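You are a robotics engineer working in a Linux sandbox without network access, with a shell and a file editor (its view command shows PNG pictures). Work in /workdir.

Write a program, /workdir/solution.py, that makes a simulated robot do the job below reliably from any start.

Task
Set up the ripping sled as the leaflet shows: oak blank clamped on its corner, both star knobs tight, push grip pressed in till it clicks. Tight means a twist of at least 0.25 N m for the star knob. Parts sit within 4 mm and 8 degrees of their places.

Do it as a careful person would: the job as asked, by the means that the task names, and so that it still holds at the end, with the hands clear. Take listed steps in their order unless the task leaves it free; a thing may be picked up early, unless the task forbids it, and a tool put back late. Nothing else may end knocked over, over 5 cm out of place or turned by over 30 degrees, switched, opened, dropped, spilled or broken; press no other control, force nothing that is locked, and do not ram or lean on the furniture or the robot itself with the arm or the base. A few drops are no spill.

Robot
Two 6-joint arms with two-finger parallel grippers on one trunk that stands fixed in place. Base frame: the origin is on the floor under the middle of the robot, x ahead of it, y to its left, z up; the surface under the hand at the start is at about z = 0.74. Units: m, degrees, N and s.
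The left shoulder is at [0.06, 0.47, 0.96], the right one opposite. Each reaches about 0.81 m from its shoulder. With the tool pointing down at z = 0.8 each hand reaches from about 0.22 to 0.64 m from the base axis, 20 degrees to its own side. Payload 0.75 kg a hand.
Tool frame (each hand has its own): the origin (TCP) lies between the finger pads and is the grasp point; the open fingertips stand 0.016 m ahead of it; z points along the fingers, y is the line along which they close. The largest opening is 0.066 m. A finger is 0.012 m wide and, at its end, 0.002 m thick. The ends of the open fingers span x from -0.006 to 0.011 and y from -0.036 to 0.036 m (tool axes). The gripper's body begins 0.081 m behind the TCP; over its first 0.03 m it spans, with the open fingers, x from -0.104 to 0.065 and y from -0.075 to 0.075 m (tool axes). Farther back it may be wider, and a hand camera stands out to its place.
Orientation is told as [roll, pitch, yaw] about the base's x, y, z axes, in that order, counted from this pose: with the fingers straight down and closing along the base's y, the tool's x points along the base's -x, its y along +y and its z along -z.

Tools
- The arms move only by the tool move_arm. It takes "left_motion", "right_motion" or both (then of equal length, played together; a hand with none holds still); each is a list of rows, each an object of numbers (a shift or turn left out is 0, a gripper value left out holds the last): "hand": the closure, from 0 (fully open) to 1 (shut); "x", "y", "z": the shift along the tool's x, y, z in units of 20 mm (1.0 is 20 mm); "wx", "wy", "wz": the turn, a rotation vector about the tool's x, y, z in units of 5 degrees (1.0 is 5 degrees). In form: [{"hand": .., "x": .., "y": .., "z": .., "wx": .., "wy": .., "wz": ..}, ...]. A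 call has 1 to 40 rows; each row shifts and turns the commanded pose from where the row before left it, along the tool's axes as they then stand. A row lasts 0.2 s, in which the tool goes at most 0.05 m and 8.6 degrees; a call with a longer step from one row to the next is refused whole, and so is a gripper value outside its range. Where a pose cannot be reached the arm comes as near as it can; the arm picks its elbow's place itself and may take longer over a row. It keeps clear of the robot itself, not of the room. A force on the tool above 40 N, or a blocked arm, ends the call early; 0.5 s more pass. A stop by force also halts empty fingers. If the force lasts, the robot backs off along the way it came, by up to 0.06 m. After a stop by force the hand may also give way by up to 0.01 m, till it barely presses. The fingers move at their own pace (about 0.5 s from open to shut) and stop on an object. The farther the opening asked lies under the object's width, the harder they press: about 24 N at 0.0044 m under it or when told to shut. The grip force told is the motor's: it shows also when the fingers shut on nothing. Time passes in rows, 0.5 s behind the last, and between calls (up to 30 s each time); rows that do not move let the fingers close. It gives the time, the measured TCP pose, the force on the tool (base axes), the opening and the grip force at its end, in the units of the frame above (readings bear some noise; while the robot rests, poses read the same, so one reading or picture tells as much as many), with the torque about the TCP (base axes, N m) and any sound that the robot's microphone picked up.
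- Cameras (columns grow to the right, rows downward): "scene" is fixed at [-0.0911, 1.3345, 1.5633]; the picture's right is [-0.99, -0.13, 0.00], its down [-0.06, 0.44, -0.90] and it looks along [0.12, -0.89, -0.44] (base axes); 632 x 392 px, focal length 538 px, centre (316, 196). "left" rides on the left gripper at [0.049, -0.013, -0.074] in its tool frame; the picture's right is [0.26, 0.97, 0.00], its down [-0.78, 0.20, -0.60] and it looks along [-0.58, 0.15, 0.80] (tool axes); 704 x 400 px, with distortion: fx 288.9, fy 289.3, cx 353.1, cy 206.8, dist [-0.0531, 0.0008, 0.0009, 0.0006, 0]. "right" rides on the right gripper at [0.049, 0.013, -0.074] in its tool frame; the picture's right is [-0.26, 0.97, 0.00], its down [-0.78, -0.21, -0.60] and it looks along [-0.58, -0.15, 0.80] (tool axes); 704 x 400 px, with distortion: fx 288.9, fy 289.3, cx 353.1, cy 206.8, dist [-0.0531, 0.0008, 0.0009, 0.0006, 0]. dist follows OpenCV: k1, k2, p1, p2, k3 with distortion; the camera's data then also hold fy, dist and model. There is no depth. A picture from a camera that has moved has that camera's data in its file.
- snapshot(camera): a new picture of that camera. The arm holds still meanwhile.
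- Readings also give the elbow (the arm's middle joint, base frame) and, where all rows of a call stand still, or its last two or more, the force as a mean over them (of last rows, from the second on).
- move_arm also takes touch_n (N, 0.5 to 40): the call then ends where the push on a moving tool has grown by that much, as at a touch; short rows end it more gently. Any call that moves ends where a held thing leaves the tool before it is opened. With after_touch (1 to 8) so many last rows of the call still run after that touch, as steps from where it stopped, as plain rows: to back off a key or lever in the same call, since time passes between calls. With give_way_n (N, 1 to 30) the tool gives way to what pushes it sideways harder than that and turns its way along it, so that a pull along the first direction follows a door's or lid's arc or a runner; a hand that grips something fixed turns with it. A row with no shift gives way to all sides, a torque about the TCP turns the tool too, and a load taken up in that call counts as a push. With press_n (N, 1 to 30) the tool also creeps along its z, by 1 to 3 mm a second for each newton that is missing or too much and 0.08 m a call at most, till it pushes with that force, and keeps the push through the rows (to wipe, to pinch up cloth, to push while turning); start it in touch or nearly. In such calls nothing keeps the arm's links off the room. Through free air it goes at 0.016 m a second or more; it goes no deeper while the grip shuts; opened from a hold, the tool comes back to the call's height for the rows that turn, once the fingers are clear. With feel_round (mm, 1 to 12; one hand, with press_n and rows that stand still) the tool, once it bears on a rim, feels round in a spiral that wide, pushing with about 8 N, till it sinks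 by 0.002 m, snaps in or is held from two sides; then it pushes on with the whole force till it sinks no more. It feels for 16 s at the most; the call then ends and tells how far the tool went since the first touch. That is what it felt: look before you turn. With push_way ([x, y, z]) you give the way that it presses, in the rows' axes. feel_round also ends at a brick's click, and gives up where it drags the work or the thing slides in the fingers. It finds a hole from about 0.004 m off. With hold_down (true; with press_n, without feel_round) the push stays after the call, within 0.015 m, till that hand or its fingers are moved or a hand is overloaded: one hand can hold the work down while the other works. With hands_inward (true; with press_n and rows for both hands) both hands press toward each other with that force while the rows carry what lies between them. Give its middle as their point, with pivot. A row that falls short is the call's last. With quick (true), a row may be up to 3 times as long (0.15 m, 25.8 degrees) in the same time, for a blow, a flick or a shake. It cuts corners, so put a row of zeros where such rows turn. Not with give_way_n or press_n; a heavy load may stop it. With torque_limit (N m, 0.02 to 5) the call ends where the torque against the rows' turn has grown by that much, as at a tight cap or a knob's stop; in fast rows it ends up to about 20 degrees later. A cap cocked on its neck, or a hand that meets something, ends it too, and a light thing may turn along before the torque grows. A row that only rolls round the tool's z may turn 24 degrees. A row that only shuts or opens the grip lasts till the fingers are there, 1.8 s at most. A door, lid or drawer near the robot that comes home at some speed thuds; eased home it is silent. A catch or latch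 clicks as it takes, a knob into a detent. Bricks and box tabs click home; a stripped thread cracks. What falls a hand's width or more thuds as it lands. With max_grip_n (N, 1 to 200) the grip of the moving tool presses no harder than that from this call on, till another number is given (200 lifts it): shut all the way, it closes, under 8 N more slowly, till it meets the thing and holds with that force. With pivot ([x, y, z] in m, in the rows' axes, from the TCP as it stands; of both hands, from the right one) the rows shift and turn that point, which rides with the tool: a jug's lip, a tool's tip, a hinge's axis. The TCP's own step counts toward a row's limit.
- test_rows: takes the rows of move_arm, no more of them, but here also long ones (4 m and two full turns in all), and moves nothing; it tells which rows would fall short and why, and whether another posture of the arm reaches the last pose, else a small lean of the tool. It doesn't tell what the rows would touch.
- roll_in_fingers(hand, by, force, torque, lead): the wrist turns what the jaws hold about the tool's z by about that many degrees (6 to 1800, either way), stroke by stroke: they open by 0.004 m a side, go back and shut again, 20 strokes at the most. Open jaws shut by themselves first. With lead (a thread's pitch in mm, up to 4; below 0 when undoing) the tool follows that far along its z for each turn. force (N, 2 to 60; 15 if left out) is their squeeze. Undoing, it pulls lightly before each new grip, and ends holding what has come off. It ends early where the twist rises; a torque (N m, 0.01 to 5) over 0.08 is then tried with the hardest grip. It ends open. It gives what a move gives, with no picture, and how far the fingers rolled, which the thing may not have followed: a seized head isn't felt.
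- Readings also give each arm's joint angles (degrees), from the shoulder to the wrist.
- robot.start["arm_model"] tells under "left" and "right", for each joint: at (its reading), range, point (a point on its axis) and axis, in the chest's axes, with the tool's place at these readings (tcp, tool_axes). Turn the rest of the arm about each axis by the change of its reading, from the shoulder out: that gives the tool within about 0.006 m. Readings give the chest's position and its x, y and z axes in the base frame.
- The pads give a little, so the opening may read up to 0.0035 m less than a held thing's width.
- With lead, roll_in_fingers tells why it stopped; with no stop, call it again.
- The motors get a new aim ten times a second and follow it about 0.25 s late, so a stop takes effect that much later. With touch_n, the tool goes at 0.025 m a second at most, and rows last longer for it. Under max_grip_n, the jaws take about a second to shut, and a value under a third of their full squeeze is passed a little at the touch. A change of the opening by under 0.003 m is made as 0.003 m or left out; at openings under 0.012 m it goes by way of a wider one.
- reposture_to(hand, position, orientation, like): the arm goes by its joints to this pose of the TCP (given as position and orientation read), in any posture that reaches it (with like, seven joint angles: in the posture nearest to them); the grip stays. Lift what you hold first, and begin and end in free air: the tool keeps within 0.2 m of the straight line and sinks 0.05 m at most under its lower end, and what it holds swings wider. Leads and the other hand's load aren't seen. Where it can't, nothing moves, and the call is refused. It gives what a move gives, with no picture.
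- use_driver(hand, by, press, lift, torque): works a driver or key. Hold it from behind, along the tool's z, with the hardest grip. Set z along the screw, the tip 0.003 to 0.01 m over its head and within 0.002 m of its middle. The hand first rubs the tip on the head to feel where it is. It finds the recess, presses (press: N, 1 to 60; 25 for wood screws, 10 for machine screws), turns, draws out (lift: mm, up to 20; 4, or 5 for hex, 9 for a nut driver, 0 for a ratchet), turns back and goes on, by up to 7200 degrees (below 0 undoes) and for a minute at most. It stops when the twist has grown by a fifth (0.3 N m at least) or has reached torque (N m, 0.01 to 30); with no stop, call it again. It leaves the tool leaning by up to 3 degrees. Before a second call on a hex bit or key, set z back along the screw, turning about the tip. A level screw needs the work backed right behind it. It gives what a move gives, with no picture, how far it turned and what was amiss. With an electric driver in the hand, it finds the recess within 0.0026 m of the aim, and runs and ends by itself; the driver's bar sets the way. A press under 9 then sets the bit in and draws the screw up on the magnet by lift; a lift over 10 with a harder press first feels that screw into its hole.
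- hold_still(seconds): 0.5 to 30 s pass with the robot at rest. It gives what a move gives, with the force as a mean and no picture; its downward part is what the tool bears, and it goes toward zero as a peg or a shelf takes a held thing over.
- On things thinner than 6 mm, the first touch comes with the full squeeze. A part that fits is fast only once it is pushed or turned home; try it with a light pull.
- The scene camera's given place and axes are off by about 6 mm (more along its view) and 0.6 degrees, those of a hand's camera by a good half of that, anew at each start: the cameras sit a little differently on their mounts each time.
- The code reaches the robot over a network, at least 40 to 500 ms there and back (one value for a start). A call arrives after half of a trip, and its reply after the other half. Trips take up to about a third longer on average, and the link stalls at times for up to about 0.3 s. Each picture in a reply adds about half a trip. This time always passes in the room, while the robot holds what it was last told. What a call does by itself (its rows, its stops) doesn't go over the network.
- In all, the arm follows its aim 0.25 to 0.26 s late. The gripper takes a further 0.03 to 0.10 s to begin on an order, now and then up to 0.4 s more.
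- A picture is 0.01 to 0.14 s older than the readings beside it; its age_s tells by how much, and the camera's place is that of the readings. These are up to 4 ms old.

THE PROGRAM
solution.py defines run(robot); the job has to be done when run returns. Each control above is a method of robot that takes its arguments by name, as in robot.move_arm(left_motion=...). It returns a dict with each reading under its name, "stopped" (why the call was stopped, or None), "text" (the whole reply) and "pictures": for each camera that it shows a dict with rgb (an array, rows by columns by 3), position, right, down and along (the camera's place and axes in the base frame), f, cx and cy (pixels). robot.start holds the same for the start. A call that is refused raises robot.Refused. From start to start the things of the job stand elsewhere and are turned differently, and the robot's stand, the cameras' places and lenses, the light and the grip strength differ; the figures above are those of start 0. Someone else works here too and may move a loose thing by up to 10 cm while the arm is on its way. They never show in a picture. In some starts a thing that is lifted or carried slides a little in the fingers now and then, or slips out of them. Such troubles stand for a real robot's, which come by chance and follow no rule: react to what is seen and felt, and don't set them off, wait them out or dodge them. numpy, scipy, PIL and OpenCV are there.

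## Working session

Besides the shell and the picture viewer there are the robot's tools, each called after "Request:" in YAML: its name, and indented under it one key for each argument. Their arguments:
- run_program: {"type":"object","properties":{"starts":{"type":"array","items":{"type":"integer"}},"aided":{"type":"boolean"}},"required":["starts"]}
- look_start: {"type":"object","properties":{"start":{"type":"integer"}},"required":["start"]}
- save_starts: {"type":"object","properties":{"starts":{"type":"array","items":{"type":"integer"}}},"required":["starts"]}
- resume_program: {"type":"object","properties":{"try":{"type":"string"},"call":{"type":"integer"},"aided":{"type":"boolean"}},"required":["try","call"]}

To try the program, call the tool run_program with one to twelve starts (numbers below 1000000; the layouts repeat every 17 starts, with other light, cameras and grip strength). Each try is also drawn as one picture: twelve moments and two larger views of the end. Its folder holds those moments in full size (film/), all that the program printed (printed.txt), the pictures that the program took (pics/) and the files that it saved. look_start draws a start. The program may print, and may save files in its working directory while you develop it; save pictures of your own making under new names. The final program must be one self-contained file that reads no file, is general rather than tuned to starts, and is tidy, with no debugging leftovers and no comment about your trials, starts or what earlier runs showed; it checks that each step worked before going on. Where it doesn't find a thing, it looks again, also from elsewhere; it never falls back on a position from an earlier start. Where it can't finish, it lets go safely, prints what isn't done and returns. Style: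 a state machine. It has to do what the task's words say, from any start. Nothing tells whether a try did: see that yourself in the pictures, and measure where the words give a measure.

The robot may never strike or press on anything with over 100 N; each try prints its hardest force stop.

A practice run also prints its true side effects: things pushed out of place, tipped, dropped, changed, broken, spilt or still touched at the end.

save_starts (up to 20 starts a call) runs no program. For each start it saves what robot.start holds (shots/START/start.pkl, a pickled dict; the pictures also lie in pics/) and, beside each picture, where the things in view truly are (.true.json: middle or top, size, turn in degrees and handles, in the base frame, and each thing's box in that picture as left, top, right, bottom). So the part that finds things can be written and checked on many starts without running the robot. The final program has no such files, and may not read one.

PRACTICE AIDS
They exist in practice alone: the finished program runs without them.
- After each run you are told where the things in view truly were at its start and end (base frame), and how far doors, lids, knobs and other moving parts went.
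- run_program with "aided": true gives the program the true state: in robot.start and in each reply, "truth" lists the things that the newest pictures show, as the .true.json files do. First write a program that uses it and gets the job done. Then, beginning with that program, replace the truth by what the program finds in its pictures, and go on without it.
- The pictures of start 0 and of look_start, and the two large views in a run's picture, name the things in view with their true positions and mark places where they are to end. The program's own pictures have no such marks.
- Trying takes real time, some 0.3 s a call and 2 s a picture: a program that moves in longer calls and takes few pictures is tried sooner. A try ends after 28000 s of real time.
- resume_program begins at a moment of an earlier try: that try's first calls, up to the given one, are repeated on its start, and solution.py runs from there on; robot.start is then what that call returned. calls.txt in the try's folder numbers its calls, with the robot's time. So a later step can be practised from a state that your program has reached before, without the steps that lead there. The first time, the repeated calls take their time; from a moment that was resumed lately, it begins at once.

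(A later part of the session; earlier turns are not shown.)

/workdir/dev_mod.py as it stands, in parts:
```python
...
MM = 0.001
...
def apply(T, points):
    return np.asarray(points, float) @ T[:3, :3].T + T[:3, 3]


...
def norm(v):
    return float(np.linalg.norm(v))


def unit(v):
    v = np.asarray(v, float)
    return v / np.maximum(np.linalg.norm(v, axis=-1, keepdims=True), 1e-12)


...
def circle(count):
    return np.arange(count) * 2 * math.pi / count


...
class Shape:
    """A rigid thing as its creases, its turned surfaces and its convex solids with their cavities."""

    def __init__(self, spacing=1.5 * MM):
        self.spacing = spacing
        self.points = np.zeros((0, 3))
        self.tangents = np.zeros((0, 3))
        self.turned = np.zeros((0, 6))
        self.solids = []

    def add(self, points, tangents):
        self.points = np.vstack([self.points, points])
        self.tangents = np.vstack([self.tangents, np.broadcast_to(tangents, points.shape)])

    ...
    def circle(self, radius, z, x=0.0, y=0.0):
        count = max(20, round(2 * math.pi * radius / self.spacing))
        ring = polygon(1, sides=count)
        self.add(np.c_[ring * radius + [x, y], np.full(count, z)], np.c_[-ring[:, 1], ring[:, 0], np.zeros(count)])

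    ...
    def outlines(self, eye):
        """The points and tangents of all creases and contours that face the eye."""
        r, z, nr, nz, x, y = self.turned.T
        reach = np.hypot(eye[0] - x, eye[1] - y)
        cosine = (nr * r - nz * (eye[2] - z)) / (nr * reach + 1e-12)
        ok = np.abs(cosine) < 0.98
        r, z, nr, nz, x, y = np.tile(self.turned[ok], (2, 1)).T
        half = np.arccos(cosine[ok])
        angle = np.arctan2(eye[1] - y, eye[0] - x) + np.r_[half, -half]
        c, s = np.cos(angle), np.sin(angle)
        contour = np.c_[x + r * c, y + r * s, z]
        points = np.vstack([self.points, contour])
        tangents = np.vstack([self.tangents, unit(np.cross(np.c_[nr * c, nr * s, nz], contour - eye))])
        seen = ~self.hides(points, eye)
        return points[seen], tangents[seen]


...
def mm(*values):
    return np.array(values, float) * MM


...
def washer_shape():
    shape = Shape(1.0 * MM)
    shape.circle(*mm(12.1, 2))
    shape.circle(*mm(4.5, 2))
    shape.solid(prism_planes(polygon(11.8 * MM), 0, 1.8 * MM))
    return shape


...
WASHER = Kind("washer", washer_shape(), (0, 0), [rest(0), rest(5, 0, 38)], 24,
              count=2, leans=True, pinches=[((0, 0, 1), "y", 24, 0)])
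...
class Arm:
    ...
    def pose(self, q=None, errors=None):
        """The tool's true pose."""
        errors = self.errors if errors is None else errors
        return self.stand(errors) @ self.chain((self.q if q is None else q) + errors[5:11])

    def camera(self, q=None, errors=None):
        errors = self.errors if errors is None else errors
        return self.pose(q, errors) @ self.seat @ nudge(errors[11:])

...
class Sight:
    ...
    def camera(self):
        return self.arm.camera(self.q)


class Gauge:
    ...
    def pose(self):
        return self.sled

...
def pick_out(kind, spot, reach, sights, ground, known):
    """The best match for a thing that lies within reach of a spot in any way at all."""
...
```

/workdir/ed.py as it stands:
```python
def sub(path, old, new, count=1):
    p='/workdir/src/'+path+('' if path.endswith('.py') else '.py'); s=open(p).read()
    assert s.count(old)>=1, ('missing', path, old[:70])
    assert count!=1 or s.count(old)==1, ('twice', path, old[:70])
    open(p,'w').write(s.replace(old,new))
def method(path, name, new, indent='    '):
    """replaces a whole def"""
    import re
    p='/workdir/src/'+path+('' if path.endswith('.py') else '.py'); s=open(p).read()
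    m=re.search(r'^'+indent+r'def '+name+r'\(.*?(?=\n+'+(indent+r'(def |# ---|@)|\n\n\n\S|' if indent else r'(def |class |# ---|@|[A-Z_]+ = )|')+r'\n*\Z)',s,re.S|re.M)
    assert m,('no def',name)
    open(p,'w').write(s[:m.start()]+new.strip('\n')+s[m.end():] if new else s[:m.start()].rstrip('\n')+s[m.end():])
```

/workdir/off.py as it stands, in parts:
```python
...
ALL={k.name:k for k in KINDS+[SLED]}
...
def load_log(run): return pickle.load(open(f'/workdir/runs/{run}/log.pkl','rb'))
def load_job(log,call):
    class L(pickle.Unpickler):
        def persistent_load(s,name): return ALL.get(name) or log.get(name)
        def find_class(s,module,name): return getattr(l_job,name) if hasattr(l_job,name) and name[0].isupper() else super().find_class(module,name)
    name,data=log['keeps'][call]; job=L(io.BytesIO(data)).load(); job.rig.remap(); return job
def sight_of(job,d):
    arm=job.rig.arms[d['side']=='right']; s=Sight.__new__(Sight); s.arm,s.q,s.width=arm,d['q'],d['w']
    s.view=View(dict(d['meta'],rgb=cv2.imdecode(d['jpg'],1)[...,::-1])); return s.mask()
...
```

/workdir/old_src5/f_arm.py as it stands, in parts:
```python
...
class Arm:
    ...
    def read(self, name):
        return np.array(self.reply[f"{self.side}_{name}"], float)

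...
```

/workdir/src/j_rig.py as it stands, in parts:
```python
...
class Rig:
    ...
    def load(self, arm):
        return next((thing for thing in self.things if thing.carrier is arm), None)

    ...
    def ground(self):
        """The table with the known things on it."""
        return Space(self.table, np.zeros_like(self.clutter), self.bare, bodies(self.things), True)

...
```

```bash
cd /workdir; cat src/k_hands.py; cat src/z_dev.py; cat off.py; cat pl.py
```

```text
from j_rig import *


# ---------------------------------------------------------------- handling

TIGHT = 0.25


class Hands(Rig):
    """The motions that the job is made of."""

    def opening(self, hold, tool, most):
        """The widest opening, up to so much over the part's width, at which the hand can come and go."""
        poses = np.array([shift(*hold.way_out(tool) * way) @ tool for way in mm(0, 10, 22, 35)])
        widths = np.minimum(hold.width + np.arange(most, SLACK - MM, -4 * MM), OPEN)
        return max(widths, key=lambda width: min(self.space.gripper(poses, width).min(), 4 * MM))

    def approach(self, thing, hold, tool, sights=None):
        """Brings the open fingers to just short of a part, by a last look if there are earlier ones."""
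        arm, around = hold.arm, self.chart([thing])
        whole, self.space = self.space, around
        width, out = self.opening(hold, tool, (12 if hold.shallow else 24) * MM), hold.way_out(tool)
        above = max((apply(thing.pose, thing.kind.cloud) - apply(tool, PAD)) @ UP) if out[2] == 1 else 0.02
        self.space = whole
        self.travel(arm, arm.joints(shift(*out * (above + 0.022)) @ tool)[0], width)
        arm.glide(shift(*out * 0.018) @ tool)
        self.space = around
        if sights:
            self.locate(thing, [self.look(arm)] + sights)
            tool = thing.pose @ hold.grasp
        arm.glide(shift(*out * (4 if hold.shallow else 1) * MM) @ tool, 0.006)
        return tool

    def take(self, thing, hold, insist):
        """Takes a thing up; tells False, with nothing touched, if the hold doesn't suit the way it turns out to lie."""
        arm, planned = hold.arm, thing.pose @ hold.grasp
        self.use(arm)
        sights = self.view(arm, thing, planned[:3, :3])
        self.locate(thing, sights)
        tool = thing.pose @ hold.grasp
        before, now = strain(hold, self.chart([thing]), np.array([planned, tool]), Planner.LIFT)
        if now > before + 2 and not insist:
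            return False
        tool = self.approach(thing, hold, tool, sights)
        arm.settle(tool, PAD, MM, 1.3 * MM, short=3 * MM * hold.shallow)
        if hold.shallow:
            arm.drop(arm.pose()[2, 3] - tool[2, 3] + 2 * MM)
            arm.bear(2, PAD)
        self.grasp(thing, hold)
        thing.place(self.in_fingers(thing, hold), arm)
        hold.width = hold.least
        self.lift(thing, hold, Planner.LIFT)
        return True

    def lift(self, thing, hold, height):
        """Lifts what the fingers hold; lets go again if that is too heavy to be the part."""
        arm, tool = hold.arm, hold.arm.pose()
        arm.glide(shift(z=height) @ tool)
        self.check_grip(thing, hold)
        if arm.slack()[1] < -2.25 * DEG:
            arm.glide(tool)
            thing.place(thing.pose)
            self.withdraw(hold)
            raise Lost(thing)

    def grasp(self, thing, hold):
        arm = hold.arm
        arm.grip(0)
        say("   grip", arm.width / MM, "of", hold.least / MM, "tool moved", gap(thing.pose @ hold.grasp, arm.pose()) / U6)  #dev
        if not hold.least - 4.5 * MM < arm.width < hold.width + 4 * MM:
            self.withdraw(hold)
            raise Trouble(f"the fingers missed the {thing.kind.name}")

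    def in_fingers(self, thing, hold):
        """A thing's pose once the fingers have squared it up between them."""
        pad = hold.arm.pose() @ shift(*PAD)
        off = gap(pad, thing.pose @ hold.grasp @ shift(*PAD)) * [1, 0, 1, 0, 1, 0]
        return pad @ nudge(off) @ inv(hold.shut @ shift(*PAD))

    def check_grip(self, thing, hold):
        if hold.arm.width < max(hold.width - 12 * MM, 4 * MM):
            raise Lost(thing)

    def release(self, hold):
        hold.arm.sync()
        hold.arm.grip(self.opening(hold, hold.arm.pose(), 12 * MM))

    def withdraw(self, hold):
        """Opens the fingers and takes them off the part."""
        self.release(hold)
        tool = hold.arm.pose()
        hold.arm.glide(shift(*hold.way_out(tool) * 0.035) @ tool, 0.01)
        self.remap()

    def hover(self, thing, hold, pose):
        """Brings a held part high over a pose, and looks how it sits in the fingers."""
        arm = hold.arm
        q, spare = arm.joints(np.array([shift(z=z) @ pose @ inv(thing.local) for z in mm(55, 40, 20)]))
        self.travel(arm, q[np.argmax(np.r_[spare[:-1] > 6 * MM, True])])
        self.check_grip(thing, hold)
        sight = self.look(arm)
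        self.behold(thing, sight)
        return sight

    def lower(self, thing, goal, floor):
        """Lowers a held part, steering it gently, till it is so high over its goal or bears on something; gives its height."""
        arm, aim = thing.carrier, apply(goal, thing.kind.middle)
        while thing.middle[2] > aim[2] + floor:
            before, askew = thing.middle, rotvec(goal[:3, :3] @ thing.pose[:3, :3].T)
            aside = unit((aim - before)[:2]) * np.clip(norm((aim - before)[:2]) - 0.7 * MM, 0, 1.2 * MM)
            turn = frame(rot(unit(askew) * np.clip(norm(askew) - 0.7 * DEG, 0, DEG)))
            down = min(4 * MM, before[2] - aim[2] - floor + 2 * MM)
            arm.follow([shift(*before + [*aside, -down]) @ turn @ shift(*-before) @ arm.pose()], 0.003)
            if thing.middle[2] > before[2] - MM:
                arm.bear(4, thing.local[:3, 3])
            say("      lower", (thing.middle - aim) / MM, gap(goal, thing.pose)[3:] / DEG, arm.slack() / DEG)  #dev
            if thing.middle[2] > before[2] - MM:
                break
        return thing.middle[2] - aim[2]

    def set_down(self, thing, hold, target):
        """Puts a held thing on the table."""
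        arm = hold.arm
        arm.glide(shift(z=6 * MM) @ target @ inv(thing.local), 0.008)
        arm.settle(shift(z=4 * MM) @ target @ inv(thing.local), PAD, 2 * MM, 3 * MM, 3)
        height = self.lower(thing, target, -3 * MM)
        say("   set down", gap(target, thing.pose) / U6)  #dev
        if height > 5 * MM:
            raise Trouble("the spot on the table isn't free")
        thing.place(shift(*(thing.middle - apply(target, thing.kind.middle))[:2]) @ target)
        self.withdraw(hold)

    def enter(self, thing, hold, seat, seated, aside):
        """Lines a held part up over its seat, which is given in the sled's frame, and starts it in; gives that in the room."""
        arm, goal, over = hold.arm, self.sled.pose @ seated, shift(*aside, seat.depth + 7 * MM)
        for _ in range(3):
            arm.glide(over @ goal @ inv(thing.local), 0.008)
            self.check_grip(thing, hold)
            goal = self.observe(thing, seated)
            if norm(gap(over @ goal, thing.pose) / [1, 1, 2, 12, 12, 12]) < 6 * MM:
                break
        self.dip(thing, shift(*aside, seat.depth) @ goal)
        return shift(*aside) @ goal

    def dip(self, thing, mouth):
        """Brings a held part to just over the mouth of its seat, and dips it in."""
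        arm = thing.carrier
        arm.settle(mouth @ inv(thing.local), thing.local[:3, 3], 0.4 * MM, 1.5 * MM, 9, 3 * MM)
        arm.drop(thing.pose[2, 3] - mouth[2, 3] + 1.5 * MM)
        say("   entered", (thing.pose - mouth)[:3, 3] / MM)  #dev

    def insert(self, thing, hold, seat, seated, aside):
        """Puts a held part into its seat; tells whether it went far enough in to be let go."""
        arm, enough = hold.arm, min(seat.depth - 3.5 * MM, 6.5 * MM)
        goal = self.enter(thing, hold, seat, seated, aside)
        height = self.lower(thing, goal, seat.ease - MM)
        for _ in range(2):
            if height > seat.depth - 2.5 * MM and norm((thing.pose - goal)[:2, 3]) > 0.9 * MM:
                say("   REDIP")  #dev
                self.dip(thing, shift(z=height + MM) @ goal)
                height = self.lower(thing, goal, seat.ease - MM)
        if height > enough and thing.kind not in (WASHER, BLANK):
            arm.feel(8, 3)
            self.gauge.loosen(3 * MM, DEG)
            say("   felt", (thing.middle - apply(goal, thing.kind.middle)) / MM)  #dev
            self.lower(thing, shift(*(thing.pose - goal)[:2, 3]) @ goal, seat.ease - MM)
        self.check_grip(thing, hold)
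        goal = self.observe(thing, seated)
        off = thing.middle - apply(goal, thing.kind.middle)
        if thing.kind is WASHER and norm(off[:2]) < min(1.3 + 0.1 * seat.misses, 2) * MM:
            # The fingertips reach lower than the washer, and come to rest on the bar first.
            resting_height = hold.overhang(inv(thing.local)) + (2 + 0.3 * seat.misses) * MM
            enough = np.clip(resting_height, enough, seat.depth - 0.7 * MM)
        inside = off[2] < enough and norm(gap(goal, thing.pose)[3:5]) < 14 * DEG
        say("   IN" if inside else "   NOT IN", off / MM, gap(goal, thing.pose)[3:] / DEG, "enough", enough / MM)  #dev
        if thing.kind is BLANK and inside:
            arm.settle(goal @ inv(thing.local), thing.local[:3, 3], 1.2 * MM, 2 * MM, 4)
        self.park(self.other(arm))
        return inside

    def start_thread(self, thing, hold, seat, seated, aside):
        """Sets a held knob on its stud and turns it with a light push; tells whether the thread has caught it."""
        arm, point = hold.arm, apply(thing.local, mm(0, 0, 18))
        goal = self.enter(thing, hold, seat, seated, aside)
        self.lower(thing, goal, seat.depth)
        arm.bear(3, point)
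        say("   bears", (thing.pose - goal)[:3, 3] / MM)  #dev
        seat.turned = self.orbit(arm, point, 60 * DEG, 0.01, 3)
        say("   threaded", (thing.pose - goal)[:3, 3] / MM)  #dev
        if arm.is_held(point):
            return True
        self.orbit(arm, point, -seat.turned - 8 * DEG, 0.01)
        return False

    def push_home(self, thing, seat):
        """Presses on the top of a seated part with the shut fingertips till it clicks; tells whether it did."""
        self.remap(thing)
        top, pushes = apply(self.sled.pose @ seat.pose, [0, 0, thing.kind.cloud[:, 2].max()]), []
        tips = mm((-1.3, 0, 16), (8.4, 0, 16))
        for arm, yaw, tilt in itertools.product(self.arms, circle(12), np.arange(-48, 49, 6) * DEG):
            turn = rot_z(heading(top - arm.shoulder) + yaw) @ rot_y(tilt) @ DOWN
            point = tips[(tips @ turn[2]).argmin()] if tilt else tips.mean(0)
            hold = Hold(arm, thing.kind, inv(thing.pose) @ frame(turn, top - turn @ point), 0.0, 0)
            hold.cost = strain(hold, self.space, thing.pose @ hold.grasp, 0.04) + 2 * abs(math.sin(yaw))
            pushes.append((hold, point))
        hold, point = min(pushes, key=lambda push: push[0].cost)
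        if hold.cost == np.inf:
            raise Trouble(f"no hand can press on the {thing.kind.name}")
        arm = hold.arm
        self.use(arm)
        self.locate(thing, self.view(arm, thing, (thing.pose @ hold.grasp)[:3, :3]))
        tool = thing.pose @ hold.grasp
        self.travel(arm, arm.joints(shift(z=0.025) @ tool)[0], 0.0)
        arm.glide(shift(z=4 * MM) @ tool, 0.006)
        arm.settle(shift(z=3 * MM) @ tool, point, 0.8 * MM, 2 * MM)
        arm.glide(shift(z=-MM) @ tool, 0.003)
        self.link.clicked = False
        for force in (4, 8, 13, 18, 24, 30, 34):
            arm.bear(force, point)
            off = apply(arm.pose(), point) - apply(tool, point)
            say("   push", force, off / MM, np.array(arm.readings["wrist_force"]))  #dev
            if self.link.clicked or norm(off[:2]) > 7 * MM:
                break
        arm.sync()
        arm.glide(shift(z=0.03) @ arm.pose())
        self.gauge.loosen(2 * MM, DEG)
        return self.link.clicked

    def orbit(self, arm, point, angle, pace, force=0, **options):
        """Turns the hand clockwise round the upright through a point of it; gives how far it went before any stop."""
        done = 0.0
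        while abs(angle - done) > 3 * DEG:
            step = float(np.clip(angle - done, -65 * DEG, 65 * DEG))
            start, axis = arm.pose(), shift(*apply(arm.pose(), point))
            poses = [axis @ frame(rot_z(-a)) @ inv(axis) @ start for a in np.linspace(0, step, 8)[1:]]
            stopped = arm.follow(poses, pace, force, **options)
            went = -rotvec(arm.pose()[:3, :3] @ start[:3, :3].T)[2]
            say("      orbit", went / DEG, (apply(arm.pose(), point) - axis[:3, 3]) / MM, arm.slack() / DEG, "twist", self.twist(arm, point), stopped and self.link.reply["stopped"][:90])  #dev
            done += went
            if stopped or abs(went) < abs(step) / 2 or self.twist(arm, point) > 1.3 * TIGHT:
                break
        return done

    def twist(self, arm, point):
        """The torque against a clockwise turn round the upright through a point of the tool."""
        lever = arm.pose()[:3, :3] @ point
        return float(arm.readings["ft_torque"][2] - np.cross(lever, arm.readings["wrist_force"])[2])

    def spot_knob(self, thing, sights, rise):
        """Sets the place of a knob on its stud by pictures, given how sure its height is; tells whether it is there."""
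        pose = thing.pose
        starts = [pose @ frame(rot_z(a)) for a in np.arange(0, 60, 15) * DEG]
        match = best(lay_over(KNOB, start, resting(KNOB, start, 2, 10, rise, 0.5), sights, bodies(self.things, thing),
                              (6, 4, 2, 1.2, 0.8)) for start in starts)
        say("   knob", match.score, match.count, gap(pose, match.pose)[:3] / MM)  #dev
        shown("knob", (KNOB, match.pose))  #dev
        if match.merit > 0.42:
            thing.place(frame(pose[:3, :3], match.pose[:3, 3]), self.gauge)
        return match.merit > 0.42

    def regrip(self, thing, hold, seated):
        """Takes a knob on its stud anew, which is given in the sled's frame; gives the knob's axis as a point of the tool."""
        arm, pose = hold.arm, self.sled.pose @ seated
        pose[:2, 3] = thing.pose[:2, 3]
        tool, axis = pose @ hold.grasp, shift(*pose[:3, 3])
        thing.place(pose, self.gauge)
        back = rotvec(tool[:3, :3] @ arm.pose()[:3, :3].T)[2] % (2 * math.pi)
        off = gap(axis @ frame(rot_z(back)) @ inv(axis) @ arm.pose(), tool)
        near = norm(off[:3]) < 6 * MM and norm(off[3:]) < 6 * DEG and back < 270 * DEG
        if near:
            arm.follow([axis @ frame(rot_z(a - back)) @ inv(axis) @ tool for a in np.linspace(0, back, 25)[1:]], 0.03)
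        if not near or not self.spot_knob(thing, [self.look(arm)], 0.8):
            self.leave()
            self.use(arm)
            sights = self.view(arm, thing, tool[:3, :3])
            if self.fix(sights[0], 21) is None:
                self.regain(arm)
            thing.place(self.sled.pose @ seated, self.gauge)
            if not (self.spot_knob(thing, sights, 0.8) or self.spot_knob(thing, self.tour(arm, thing.middle, CLOSE_VIEWS), 3)):
                raise Lost(thing)
            self.approach(thing, hold, thing.pose @ hold.grasp)
            self.spot_knob(thing, [self.look(arm)], 0.8)
        arm.settle(thing.pose @ hold.grasp, PAD, MM, 1.5 * MM, 4)
        self.grasp(thing, hold)
        return apply(inv(arm.pose()), apply(self.in_fingers(thing, hold), mm(0, 0, 18)))

    def tighten(self, arm, point):
        """Turns a knob on by small steps, bearing down so that the sled stays; gives how far, and the most twist held."""
        arm.bear(8, point)
        turned, twists, held = 0.0, [0.0], 0.0
        while len(twists) < 15 and held < 2 * TIGHT:
            turned += self.orbit(arm, point, 3.5 * DEG, 0.005, 8)
            twists.append(self.twist(arm, point))
            held = max(held, min(twists[-2:]))
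        return turned, held

    def leave(self):
        """Lifts both hands clear of whatever they are close to."""
        self.remap()
        for arm in self.arms:
            if self.space.gripper(arm.pose(), arm.width) < 12 * MM:
                arm.glide(shift(z=0.035) @ arm.pose(), 0.01)
import pickle, io, time, traceback, os  #dev
ALL = {kind.name: kind for kind in KINDS + [SLED]}  #dev
RESUME = None  #dev
def PATCH(job):  #dev
    for seat in sum(job.steps, []): seat.__dict__.setdefault("misses", 0)  #dev
    if job.plan.hold: job.plan.hold.__dict__.setdefault("shallow", False)  #dev
    if not hasattr(job.rig, "missing"): job.rig.missing = [Thing(job.missed[0], shift(*job.missed[1]) @ shift(*-job.missed[0].middle))] if job.missed else []  #dev
class Saver(pickle.Pickler):  #dev
    def persistent_id(self, o):  #dev
        if isinstance(o, Kind): return o.name  #dev
        if isinstance(o, (Space, Trouble, Sight)): return "none"  #dev
        if isinstance(o, dict) and "pictures" in o: return "reply"  #dev
        if o is LOG["robot"]: return "robot"  #dev
        if o is LOG.get("clutter") or o is LOG.get("bare"): return "clutter" if o is LOG["clutter"] else "bare"  #dev
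class Loader(pickle.Unpickler):  #dev
    def persistent_load(self, name): return ALL.get(name) or LOG.get(name)  #dev
    def find_class(self, module, name): return globals()[name] if name in globals() and name[0].isupper() else super().find_class(module, name)  #dev
def flat(o):  #dev
    return type(o).__name__, o.__dict__  #dev
def rebuild(name):  #dev
    return globals()[name].__new__(globals()[name])  #dev
def keep(job, state):  #dev
    import sys, types  #dev
    module = sys.modules.setdefault(Job.__module__, types.ModuleType(Job.__module__)); module.__dict__.update({k: v for k, v in globals().items() if isinstance(v, type)})  #dev
    LOG["clutter"], LOG["bare"] = job.rig.clutter, job.rig.bare  #dev
    f = io.BytesIO(); Saver(f).dump(job); LOG.setdefault("keeps", {})[LOG["count"]] = (state.__name__, f.getvalue())  #dev
def tell_plan(plan):  #dev
    tilt = lambda T: round(math.degrees(math.acos(min(1, -T[2, 2]))))  #dev
    say("PLAN", plan.thing.kind.name, plan.thing.middle / MM, plan.hold.arm.side, "tilt", tilt(plan.thing.pose @ plan.hold.grasp), ">" if plan.seat else "~", tilt(plan.target @ plan.hold.grasp), "pad", apply(plan.hold.grasp, PAD) / MM, "cost", float(plan.cost), "to", plan.target[:3, 3] / MM)  #dev
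def debug(robot):  #dev
    LOG["robot"], LOG["reply"] = robot, robot.start; t0 = time.process_time()  #dev
    if not RESUME:  #dev
        job = Job(robot); state = job.survey  #dev
    else:  #dev
        old = min((pickle.load(open(f"/workdir/v/ck/{name}.pkl", "rb")) for name in RESUME), key=lambda old: abs(old["clock"] - robot.start["clock"])); LOG.update(clutter=old["clutter"], bare=old["bare"], count=old["call"])  #dev
        job = Loader(io.BytesIO(old["data"])).load(); PATCH(job); job.rig.remap(); state = getattr(job, old["state"]); say("RESUMED", old["call"], old["clock"], robot.start["clock"])  #dev
    try:  #dev
        job.run(state)  #dev
    except Exception:  #dev
        say("CRASH", traceback.format_exc())  #dev
    finally:  #dev
        say("END cpu", round(time.process_time() - t0), "t", round(LOG.get("clock", 0)))  #dev
        del LOG["robot"], LOG["reply"]; pickle.dump(LOG, open("log.pkl", "wb")); open("log.txt", "w").write("\n".join(LOG["text"]) + "\n")  #dev
        print("\n".join(line[:150] for line in LOG["text"] if any(w in line for w in ("TROUBLE", "END", "NOT IN", "REFUSED", "SLID", "TWIST")) ) + "".join(line[-700:] for line in LOG["text"] if "CRASH" in line))  #dev
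"""offline helpers: load_job(run, call) -> job, log ; sights_of(job, log, a, b)"""
import sys,pickle,time,io,resource
sys.path.insert(0,'/workdir/src')
from l_job import *
import l_job
from mont import mont
ALL={k.name:k for k in KINDS+[SLED]}
rss=lambda:resource.getrusage(resource.RUSAGE_SELF).ru_maxrss//1024
tl=lambda T:round(math.degrees(math.acos(min(1,-T[2,2]))))
def load_log(run): return pickle.load(open(f'/workdir/runs/{run}/log.pkl','rb'))
def load_job(log,call):
    class L(pickle.Unpickler):
        def persistent_load(s,name): return ALL.get(name) or log.get(name)
        def find_class(s,module,name): return getattr(l_job,name) if hasattr(l_job,name) and name[0].isupper() else super().find_class(module,name)
    name,data=log['keeps'][call]; job=L(io.BytesIO(data)).load(); job.rig.remap(); return job
def sight_of(job,d):
    arm=job.rig.arms[d['side']=='right']; s=Sight.__new__(Sight); s.arm,s.q,s.width=arm,d['q'],d['w']
    s.view=View(dict(d['meta'],rgb=cv2.imdecode(d['jpg'],1)[...,::-1])); return s.mask()
def flush():
    print('\n'.join(LOG['text'])); LOG['text'].clear()
def cases(): return pickle.load(open('/workdir/v/cases.pkl','rb'))
def open_case(c):
    cl,b=pickle.load(open(f"/workdir/v/grid_{c['run']}.pkl",'rb'))
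    job=load_job(dict(keeps=c['keeps'],clutter=cl,bare=b),c['call'])
    return job,[sight_of(job,d) for d in c['pics']]
"""pl.py RUN a b cols scale: montage from the dev log"""
import sys,pickle,cv2,numpy as np
log=pickle.load(open(f'runs/{sys.argv[1]}/log.pkl','rb')); a,b,cols=map(int,sys.argv[2:5]); sc=float(sys.argv[5]); ims=[]
for p in log['pics']:
    if a<=p['n']<=b:
        im=cv2.resize(cv2.imdecode(p['jpg'],1),None,fx=sc,fy=sc,interpolation=cv2.INTER_AREA); im=np.uint8(255*(im/255.)**0.7)
        cv2.putText(im,f"{p['n']}{p['side'][0]} {p['tag']}",(5,18),0,.6,(0,0,255),2); ims.append(im)
while len(ims)%cols: ims.append(np.zeros_like(ims[0]))
cv2.imwrite('v/a.png',np.vstack([np.hstack(ims[i:i+cols]) for i in range(0,len(ims),cols)]))
```

```bash
cd /workdir; cp -r src old_src18; cat > e1.py <<'EOF'
from ed import *
sub('b_shape', '''    """A rigid thing as its creases, its turned surfaces and its convex solids with their cavities."""

    def __init__(self, spacing=1.5 * MM):
        self.spacing = spacing
''', '''    """A rigid thing as its creases, its turned surfaces and its convex solids with their cavities."""

    def __init__(self, spacing=1.5 * MM, flat=False):
        self.spacing, self.flat = spacing, flat
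''')
sub('b_shape', '''        """The points and tangents of all creases and contours that face the eye."""
''', '''        """The points and tangents of all creases and contours that face the eye; a flat thing has none edge on."""
        if self.flat and abs(eye[2]) < 0.28 * norm(eye):
            return self.points[:0], self.tangents[:0]
''')
sub('e_parts', "shape = Shape(1.0 * MM)\n    shape.circle(*mm(12.1, 2))", "shape = Shape(1.0 * MM, flat=True)\n    shape.circle(*mm(12.1, 2))")
EOF
./py e1.py
cat > off_patch.py <<'EOF'
EOF
python - <<'EOF'
import re
s=open('/workdir/off.py').read()
s=s.replace("def load_log(run): return pickle.load(open(f'/workdir/runs/{run}/log.pkl','rb'))",'''def load_log(run):
    class L(pickle.Unpickler):
        def persistent_load(s,name): return ALL.get(name)
        def find_class(s,module,name): return getattr(l_job,name) if hasattr(l_job,name) and name[0].isupper() else super().find_class(module,name)
    return L(open(f'/workdir/runs/{run}/log.pkl','rb')).load()''')
open('/workdir/off.py','w').write(s)
EOF
ls runs | tail -8; grep -nE "SEEK|examined|suspect|TROUBLE|DONE|locate washer" runs/052_start184/log.txt | cut -c1-170 | head -70
```

```text
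048_start191
048_start192
048_start193
048_start194
050_start190
050_start192
051_start192
052_start184
4:[570]    locate washer 0.77 0.66 104 [ 0.1  0.1 -0.1  0.   0.  -0. ]
6:[573]    locate washer 0.71 0.64 208 [ 0.1 -0.1 -0.2  0.   0.   0. ]
52:[633] DONE washer
57:[636]    locate washer 0.66 0.57 104 [ 0.2 -0.2 -0.1  0.   0.  -0. ]
59:[639]    locate washer 0.69 0.64 208 [-0.   0.1 -0.1  0.   0.  -0. ]
70:[655] TROUBLE the washer isn't where it was 
74:[657] SEEK t 1140
75:[672]    examined 0.51495105 0.65 [561.9 142.7 748. ] lying 1 up [-0.6  0.6 -0.6]
77:[672]    locate washer 0.71 0.52 178 [ 0.3 -0.4  0.  -0.1  0.   0. ]
79:[672] TROUBLE the washer isn't where it was 
83:[674] SEEK t 1200
84:[681]    suspect 0.629212 [495.  109.9 763.7] lying 0
85:[688]    examined 0.4332131 0.56 [504.2  97.2 844. ] lying 1 up [ 0.2  0.7 -0.6]
86:[695]    examined 0.7807528 0.83 [487.5  68.7 781.6] lying 1 up [ 0.3 -0.5 -0.8]
88:[695]    locate washer 0.98 0.83 84 [-0. -0.  0. -0. -0.  0.]
93:[699]    locate washer 0.95 0.82 93 [ 0.9 -0.5  1.4  0.1 -0.1  0. ]
95:[702]    locate washer 0.74 0.66 181 [-0.  -0.2 -2.6  0.6 -0.5  0. ]
191:[848] DONE blank
218:[878] DONE clamp bar
228:[889] TROUBLE stopped in row 4 (right hand): the held thing left the tool; the commanded pose is now the measured one 
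232:[891] SEEK t 1692
233:[898]    suspect 0.75417006 [ 305.5 -101.9  749.5] lying 0
235:[905]    examined 0.7722694 0.74 [ 305.8 -101.9  748.4] lying 0 up [-0.  0.  1.]
264:[941] DONE clamp bar
308:[1003] DONE clamp bar
352:[1059] DONE clamp bar
```

```bash
cd /workdir; grep -nE "SEEK|examined|suspect|TROUBLE|DONE|locate washer" runs/051_start192/log.txt | cut -c1-170 | head -60; cat extra_w.txt
```

```text
4:[511]    locate washer 0.73 0.62 104 [ 1.1  0.2 -0.   0.   0.   0. ]
6:[514]    locate washer 0.71 0.65 208 [-0.2 -0.3  0.1 -0.   0.  -0. ]
52:[582] DONE washer
57:[585]    locate washer 0.94 0.82 104 [ 1.6  0.5  0.   0.  -0.  -0. ]
59:[588]    locate washer 0.77 0.69 208 [-0.3 -0.1  0.2  0.   0.  -0. ]
70:[604] TROUBLE the washer isn't where it was 
74:[606] SEEK t 1138
75:[621]    examined 0.45654136 0.56 [515.2 -31.6 824.4] lying 1 up [ 0.3 -0.6 -0.8]
76:[629]    suspect 0.63 [705.  385.2 739.5] lying 0
77:[629]    suspect 0.6249376 [703.  453.9 743.5] lying 0
78:[629]    suspect 0.60453814 [ 329.7 -266.8  764.2] lying 0
79:[629]    suspect 0.59569573 [613.8 338.8 742. ] lying 0
80:[629]    suspect 0.5398543 [ 506.2 -289.6  740.8] lying 0
81:[629]    suspect 0.5355702 [ 313.2 -288.2  767.2] lying 0
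82:[629]    suspect 0.51998967 [543.4 411.2 740.5] lying 0
83:[629]    suspect 0.54766905 [541.1 339.  741.2] lying 0
84:[629]    suspect 0.40567517 [688.5 364.3 746.5] lying 0
85:[629]    suspect 0.39639455 [ 518.  -406.9  741.8] lying 0
86:[629]    suspect 0.37194476 [ 311.1 -330.9  744.4] lying 0
87:[629]    suspect 0.36494428 [ 509.  -369.6  761.1] lying 0
88:[637]    examined 0.20819676 0.29 [676.9 406.2 741.3] lying 0 up [-0.  0.  1.]
89:[644]    examined 0.27980497 0.36 [677.1 469.3 749.6] lying 1 up [0.3 0.3 0.9]
90:[679]    suspect 0.5203804 [611.6 330.5 740.1] lying 0
91:[679]    suspect 0.5642047 [544.5 460.2 745.6] lying 0
92:[679]    suspect 0.4144788 [793.6 478.2 758.6] lying 1
93:[679]    suspect 0.51524043 [608.8 462.3 745.7] lying 0
94:[679]    suspect 0.50807315 [545.3 331.6 740.3] lying 0
95:[679]    suspect 0.4970798 [605.3 394.7 745.6] lying 0
96:[679]    suspect 0.3741102 [805.2 524.8 744.8] lying 0
97:[679]    suspect 0.49115124 [546.  401.9 740.4] lying 0
98:[679]    suspect 0.37 [812.8 549.3 741.9] lying 0
99:[679]    suspect 0.34 [685.4 406.9 746.6] lying 0
100:[679]    suspect 0.42950216 [690.  475.9 746.9] lying 0
101:[679]    suspect 0.36 [733.9 389.3 742.3] lying 1
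102:[679]    suspect 0.3438295 [761.6 410.7 744.9] lying 1
103:[687]    examined 0.327144 0.37 [606.4 328.9 744.3] lying 0 up [-0.1  0.   1. ]
104:[694]    examined 0.30741337 0.38 [536.6 462.4 748.2] lying 1 up [ 0.5 -0.   0.9]
105:[701]    examined 0.52751917 0.68 [788.6 470.1 769.1] lying 1 up [-0.5  0.5 -0.7]
107:[701]    locate washer 0.75 0.58 174 [ 2.  -6.8  0.  -0.6 -0.8 -0. ]
109:[701] TROUBLE the washer isn't where it was 
113:[703] SEEK t 1409
114:[710]    suspect 0.35597768 [679.5 375.5 742.4] lying 0
115:[710]    suspect 0.39199823 [675.2 476.4 742.5] lying 0
116:[717]    examined 0.23238645 0.31 [677.7 388.5 742.7] lying 0 up [-0.   0.1  1. ]
117:[724]    examined 0.34242824 0.41 [675.5 472.  746.5] lying 0 up [0.1 0.3 1. ]
118:[731]    examined 0.5849404 0.77 [786.9 468.9 770.9] lying 1 up [ 0.7 -0.2 -0.6]
120:[731]    locate washer 0.86 0.62 250 [ 5.  -4.5 -0.   0.   0.3 -0. ]
122:[731] TROUBLE the washer isn't where it was 
126:[734] SEEK t 1502
127:[748]    examined 0.5363053 0.68 [786.8 469.7 771.4] lying 1 up [-0.5  0.5 -0.8]
129:[748]    locate washer 0.75 0.54 182 [ 3.9 -3.7 -0.   0.1  0.  -0. ]
131:[748] TROUBLE the washer isn't where it was 
135:[751] SEEK t 1563
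136:[758]    suspect 0.35117477 [676.1 372.2 740.4] lying 0
137:[758]    suspect 0.38921443 [675.1 475.4 743. ] lying 0
138:[765]    examined 0.22826569 0.31 [679.3 388.4 742.2] lying 0 up [0. 0. 1.]
139:[772]    examined 0.35759276 0.42 [668.9 470.2 746.3] lying 1 up [0.  0.5 0.9]
140:[779]    examined 0.40945888 0.60 [791.9 457.4 764.3] lying 1 up [ 0.9 -0.1  0.5]
141:[781]    suspect 0.40 [821.5 704.5 743.6] lying 1
142:[781]    suspect 0.35117477 [676.1 372.2 740.4] lying 0
_ins, _keep = Hands.insert, keep  #dev
def ins(self, thing, hold, seat, seated, aside):  #dev
    if thing.kind is WASHER:  #dev
        LOG["w"] = LOG.get("w", []) + [seat]  #dev
        if len(LOG["w"]) == 1: aside = (self.sled.pose[:2, :2] @ mm(3.2, 0))  #dev
        elif seat is not LOG["w"][0] and not LOG.get("dropped"):  #dev
            LOG["dropped"] = 1  #dev
            hold.arm.glide(self.sled.pose @ shift(y=math.copysign(0.02, seat.pose[1, 3]), z=0.014) @ seated @ inv(thing.local))  #dev
            say("DEV DROP")  #dev
            return True  #dev
    return _ins(self, thing, hold, seat, seated, aside)  #dev
Hands.insert = ins  #dev
def keep(job, state):  #dev
    _keep(job, state)  #dev
    if all(seat.done for seat in job.steps[-2]) or LOG["count"] > LOG.setdefault("c0", LOG["count"]) + 520: raise KeyError("dev stop")  #dev
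```

```bash
cd /workdir; cat > t95.py <<'EOF'
import sys
from off import *
run=sys.argv[1]; log=load_log(run); keeps=sorted(log['keeps'])
for spec in sys.argv[2:]:
    n,x,y,reach=map(float,spec.split(','))
    call=max(k for k in keeps if k<=n-1 and log['keeps'][k][0] in('seek',))
    job=load_job(log,call); rig=job.rig
    pics=[d for d in log['pics'] if d['n']<=n][-3:]
    sights=[sight_of(job,d) for d in pics]
    t=time.time()
    m=pick_out(WASHER,np.array([x/1e3,y/1e3,rig.table]),reach/1e3,sights,rig.ground(),rig.things)
    print(spec,[d['n'] for d in pics],'sure %.2f merit %.2f count %d'%(m.sureness,m.merit,m.count),np.round(apply(m.pose,WASHER.middle)*1e3),'up',np.round(m.pose[2,:3],2),'view',[round(float(abs(m.pose[:3,2]@unit(s.camera[:3,3]-m.pose[:3,3]))),2) for s in sights],'%.0fs'%(time.time()-t),flush=True)
EOF
sed -n 60,74p runs/052_start184/log.txt | cut -c1-200; sed -n 60,74p runs/051_start192/log.txt | cut -c1-200; grep -i "washer" runs/051_start192/printed.txt | tail -3 | cut -c1-600
```

```text
[640]    settled [ 0.4  0.2  0.3 -0.1 -0.3  0. ] 0
[641]    grip 22.10 of 24.00 tool moved [-0.3 -0.2  0.8 -0.1  0.4  0.1]
[642] CARRY t 1106
[644]    behold washer 0.88 74 [-1.1  0.3  0.9  0.2 -5.4  0. ] [0.88, 0.83, 0.86, 0.73]
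[644]    sled 0.79 97 [-0.1  0.5 -0.1 -0.  -0.   0. ]
[644] INSERT t 1115
[645] DEV DROP
[648] CHECK t 1122
[651]    sled 0.79 305 [ 0.4 -0.2 -0.2 -0.1 -0.   0. ]
[655]    SEATED? washer 0.30 278 [ 0.7 -1.4 -0.7 -0.  -0.   0. ] free 0.27 [-3.8  5.2 -1.8 -1.3  0.7 -0. ]
[655] TROUBLE the washer isn't where it was 
[655] RECOVER t 1138
[657] WRITE_OFF t 1140
[657] CHOOSE t 1140
[657] SEEK t 1140
[589]    settled [-0.3  0.5 -0.4  0.  -0.1 -0.1] 0
[590]    grip 21.50 of 24.00 tool moved [ 0.3 -0.7  0.2 -0.2  0.2 -0.1]
[591] CARRY t 1104
[593]    behold washer 0.87 73 [ 0.7  0.5  0.2  0.3 -0.   0.1] [0.87, 0.73, 0.83, 0.74]
[593]    sled 0.81 278 [-0.1 -0.5  0.2  0.   0.   0.1]
[593] INSERT t 1111
[594] DEV DROP
[597] CHECK t 1119
[600]    sled 0.71 315 [ 0.2 -2.5 -0.2 -0.1 -0.  -0.2]
[604]    SEATED? washer 0.24 283 [ 0.7 -0.1 -0.   0.   0.   0. ] free 0.45 [-6.3 -0.5 -3.3 -2.1 -0.8 -0. ]
[604] TROUBLE the washer isn't where it was 
[604] RECOVER t 1135
[606] WRITE_OFF t 1138
[606] CHOOSE t 1138
[606] SEEK t 1138
[882] TROUBLE the washer isn't where it was 
[913] TROUBLE the washer isn't where it was 
[1023] TROUBLE the washer isn't to be found 
```

```bash
cd /workdir; sed -i 's|    t=time.time()|    t=time.time()\n    if x==0: x,y=rig.missing[0].middle[:2]*1e3; print("spot",x,y)|' t95.py; (./py t95.py 052_start184 672,0,0,72 688,495,110,28 695,0,0,72 > v/o1.txt 2>&1 &) ; ./py t95.py 051_start192 621,0,0,72 701,793,478,28 731,0,0,72; sleep 5; cat v/o1.txt
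```

```text
Traceback (most recent call last):
  File "/workdir/t95.py", line 3, in <module>
    run=sys.argv[1]; log=load_log(run); keeps=sorted(log['keeps'])
                         ~~~~~~~~^^^^^
  File "/workdir/off.py", line 14, in load_log
    return L(open(f'/workdir/runs/{run}/log.pkl','rb')).load()
           ~~~~~~~~~~~~~~~~~~~~~~~~~~~~~~~~~~~~~~~~~~~~~~~~~^^
  File "/workdir/off.py", line 13, in find_class
    def find_class(s,module,name): return getattr(l_job,name) if hasattr(l_job,name) and name[0].isupper() else super().find_class(module,name)
                                                                                                                ~~~~~~~~~~~~~~~~~~^^^^^^^^^^^^^
AttributeError: Can't get attribute 'Robot' on <module '__main__' from '/workdir/t95.py'>
```

```bash
cd /workdir; python - <<'EOF'
s=open('/workdir/off.py').read()
s=s.replace("""        def persistent_load(s,name): return ALL.get(name)
        def find_class(s,module,name): return getattr(l_job,name) if hasattr(l_job,name) and name[0].isupper() else super().find_class(module,name)
""","""        def find_class(s,module,name):
            if hasattr(l_job,name) and name[0].isupper(): return getattr(l_job,name)
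            try: return super().find_class(module,name)
            except Exception: return type(name,(),dict(__init__=lambda s,*a,**k:None,__setstate__=lambda s,x:None))
""")
open('/workdir/off.py','w').write(s)
EOF
(./py t95.py 052_start184 672,0,0,72 688,495,110,28 695,0,0,72 > v/o1.txt 2>&1 &) ; ./py t95.py 051_start192 621,0,0,72 701,793,478,28 731,0,0,72; sleep 5; cat v/o1.txt
```

```text
spot 502.1958637491477 5.004707352870618
621,0,0,72 [617, 619, 621] sure 0.46 merit 0.53 count 133 [498.   2. 766.] up [ 0.1  0.1 -1. ] view [0.9, 0.84, 0.95] 18s
701,793,478,28 [697, 699, 701] sure 0.38 merit 0.49 count 142 [811. 459. 770.] up [ 0.2 -0.4 -0.9] view [0.74, 0.69, 0.83] 9s
spot 793.0154389627794 473.3939210846657
731,0,0,72 [727, 729, 731] sure 0.35 merit 0.46 count 149 [811. 464. 768.] up [ 0.2  0.2 -0.9] view [0.87, 0.75, 0.61] 9s
spot 499.0531664157807 112.01344927572448
672,0,0,72 [668, 670, 672] sure 0.28 merit 0.31 count 79 [565. 142. 751.] up [-0.4 -0.6 -0.7] view [0.44, 0.19, 0.29] 18s
688,495,110,28 [684, 686, 688] sure 0.43 merit 0.51 count 195 [494. 110. 766.] up [ 0.4 -0.5  0.8] view [0.86, 0.97, 0.93] 9s
spot 562.1788821526536 142.79453081083832
695,0,0,72 [691, 693, 695] sure 0.44 merit 0.52 count 38 [494. 120. 771.] up [ 0.6  0.1 -0.8] view [0.71, 0.58, 0.36] 8s
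s
```

```bash
cd /workdir; cat > pl.py <<'EOF'
"""pl.py RUN a b cols scale: montage from the dev log"""
from off import *
log=load_log(sys.argv[1]); a,b,cols=map(int,sys.argv[2:5]); sc=float(sys.argv[5]); ims=[]
for p in log['pics']:
    if a<=p['n']<=b:
        im=cv2.resize(cv2.imdecode(p['jpg'],1),None,fx=sc,fy=sc,interpolation=cv2.INTER_AREA); im=np.uint8(255*(im/255.)**0.7)
        cv2.putText(im,f"{p['n']}{p['side'][0]} {p['tag']}",(5,18),0,.6,(0,0,255),2); ims.append(im)
while len(ims)%cols: ims.append(np.zeros_like(ims[0]))
cv2.imwrite(sys.argv[6] if len(sys.argv)>6 else 'v/a.png',np.vstack([np.hstack(ims[i:i+cols]) for i in range(0,len(ims),cols)]))
EOF
./py pl.py 052_start184 668 688 3 0.9 v/a.png; ./py pl.py 051_start192 608 621 3 0.9 v/b.png
```

```text
(no output)
```

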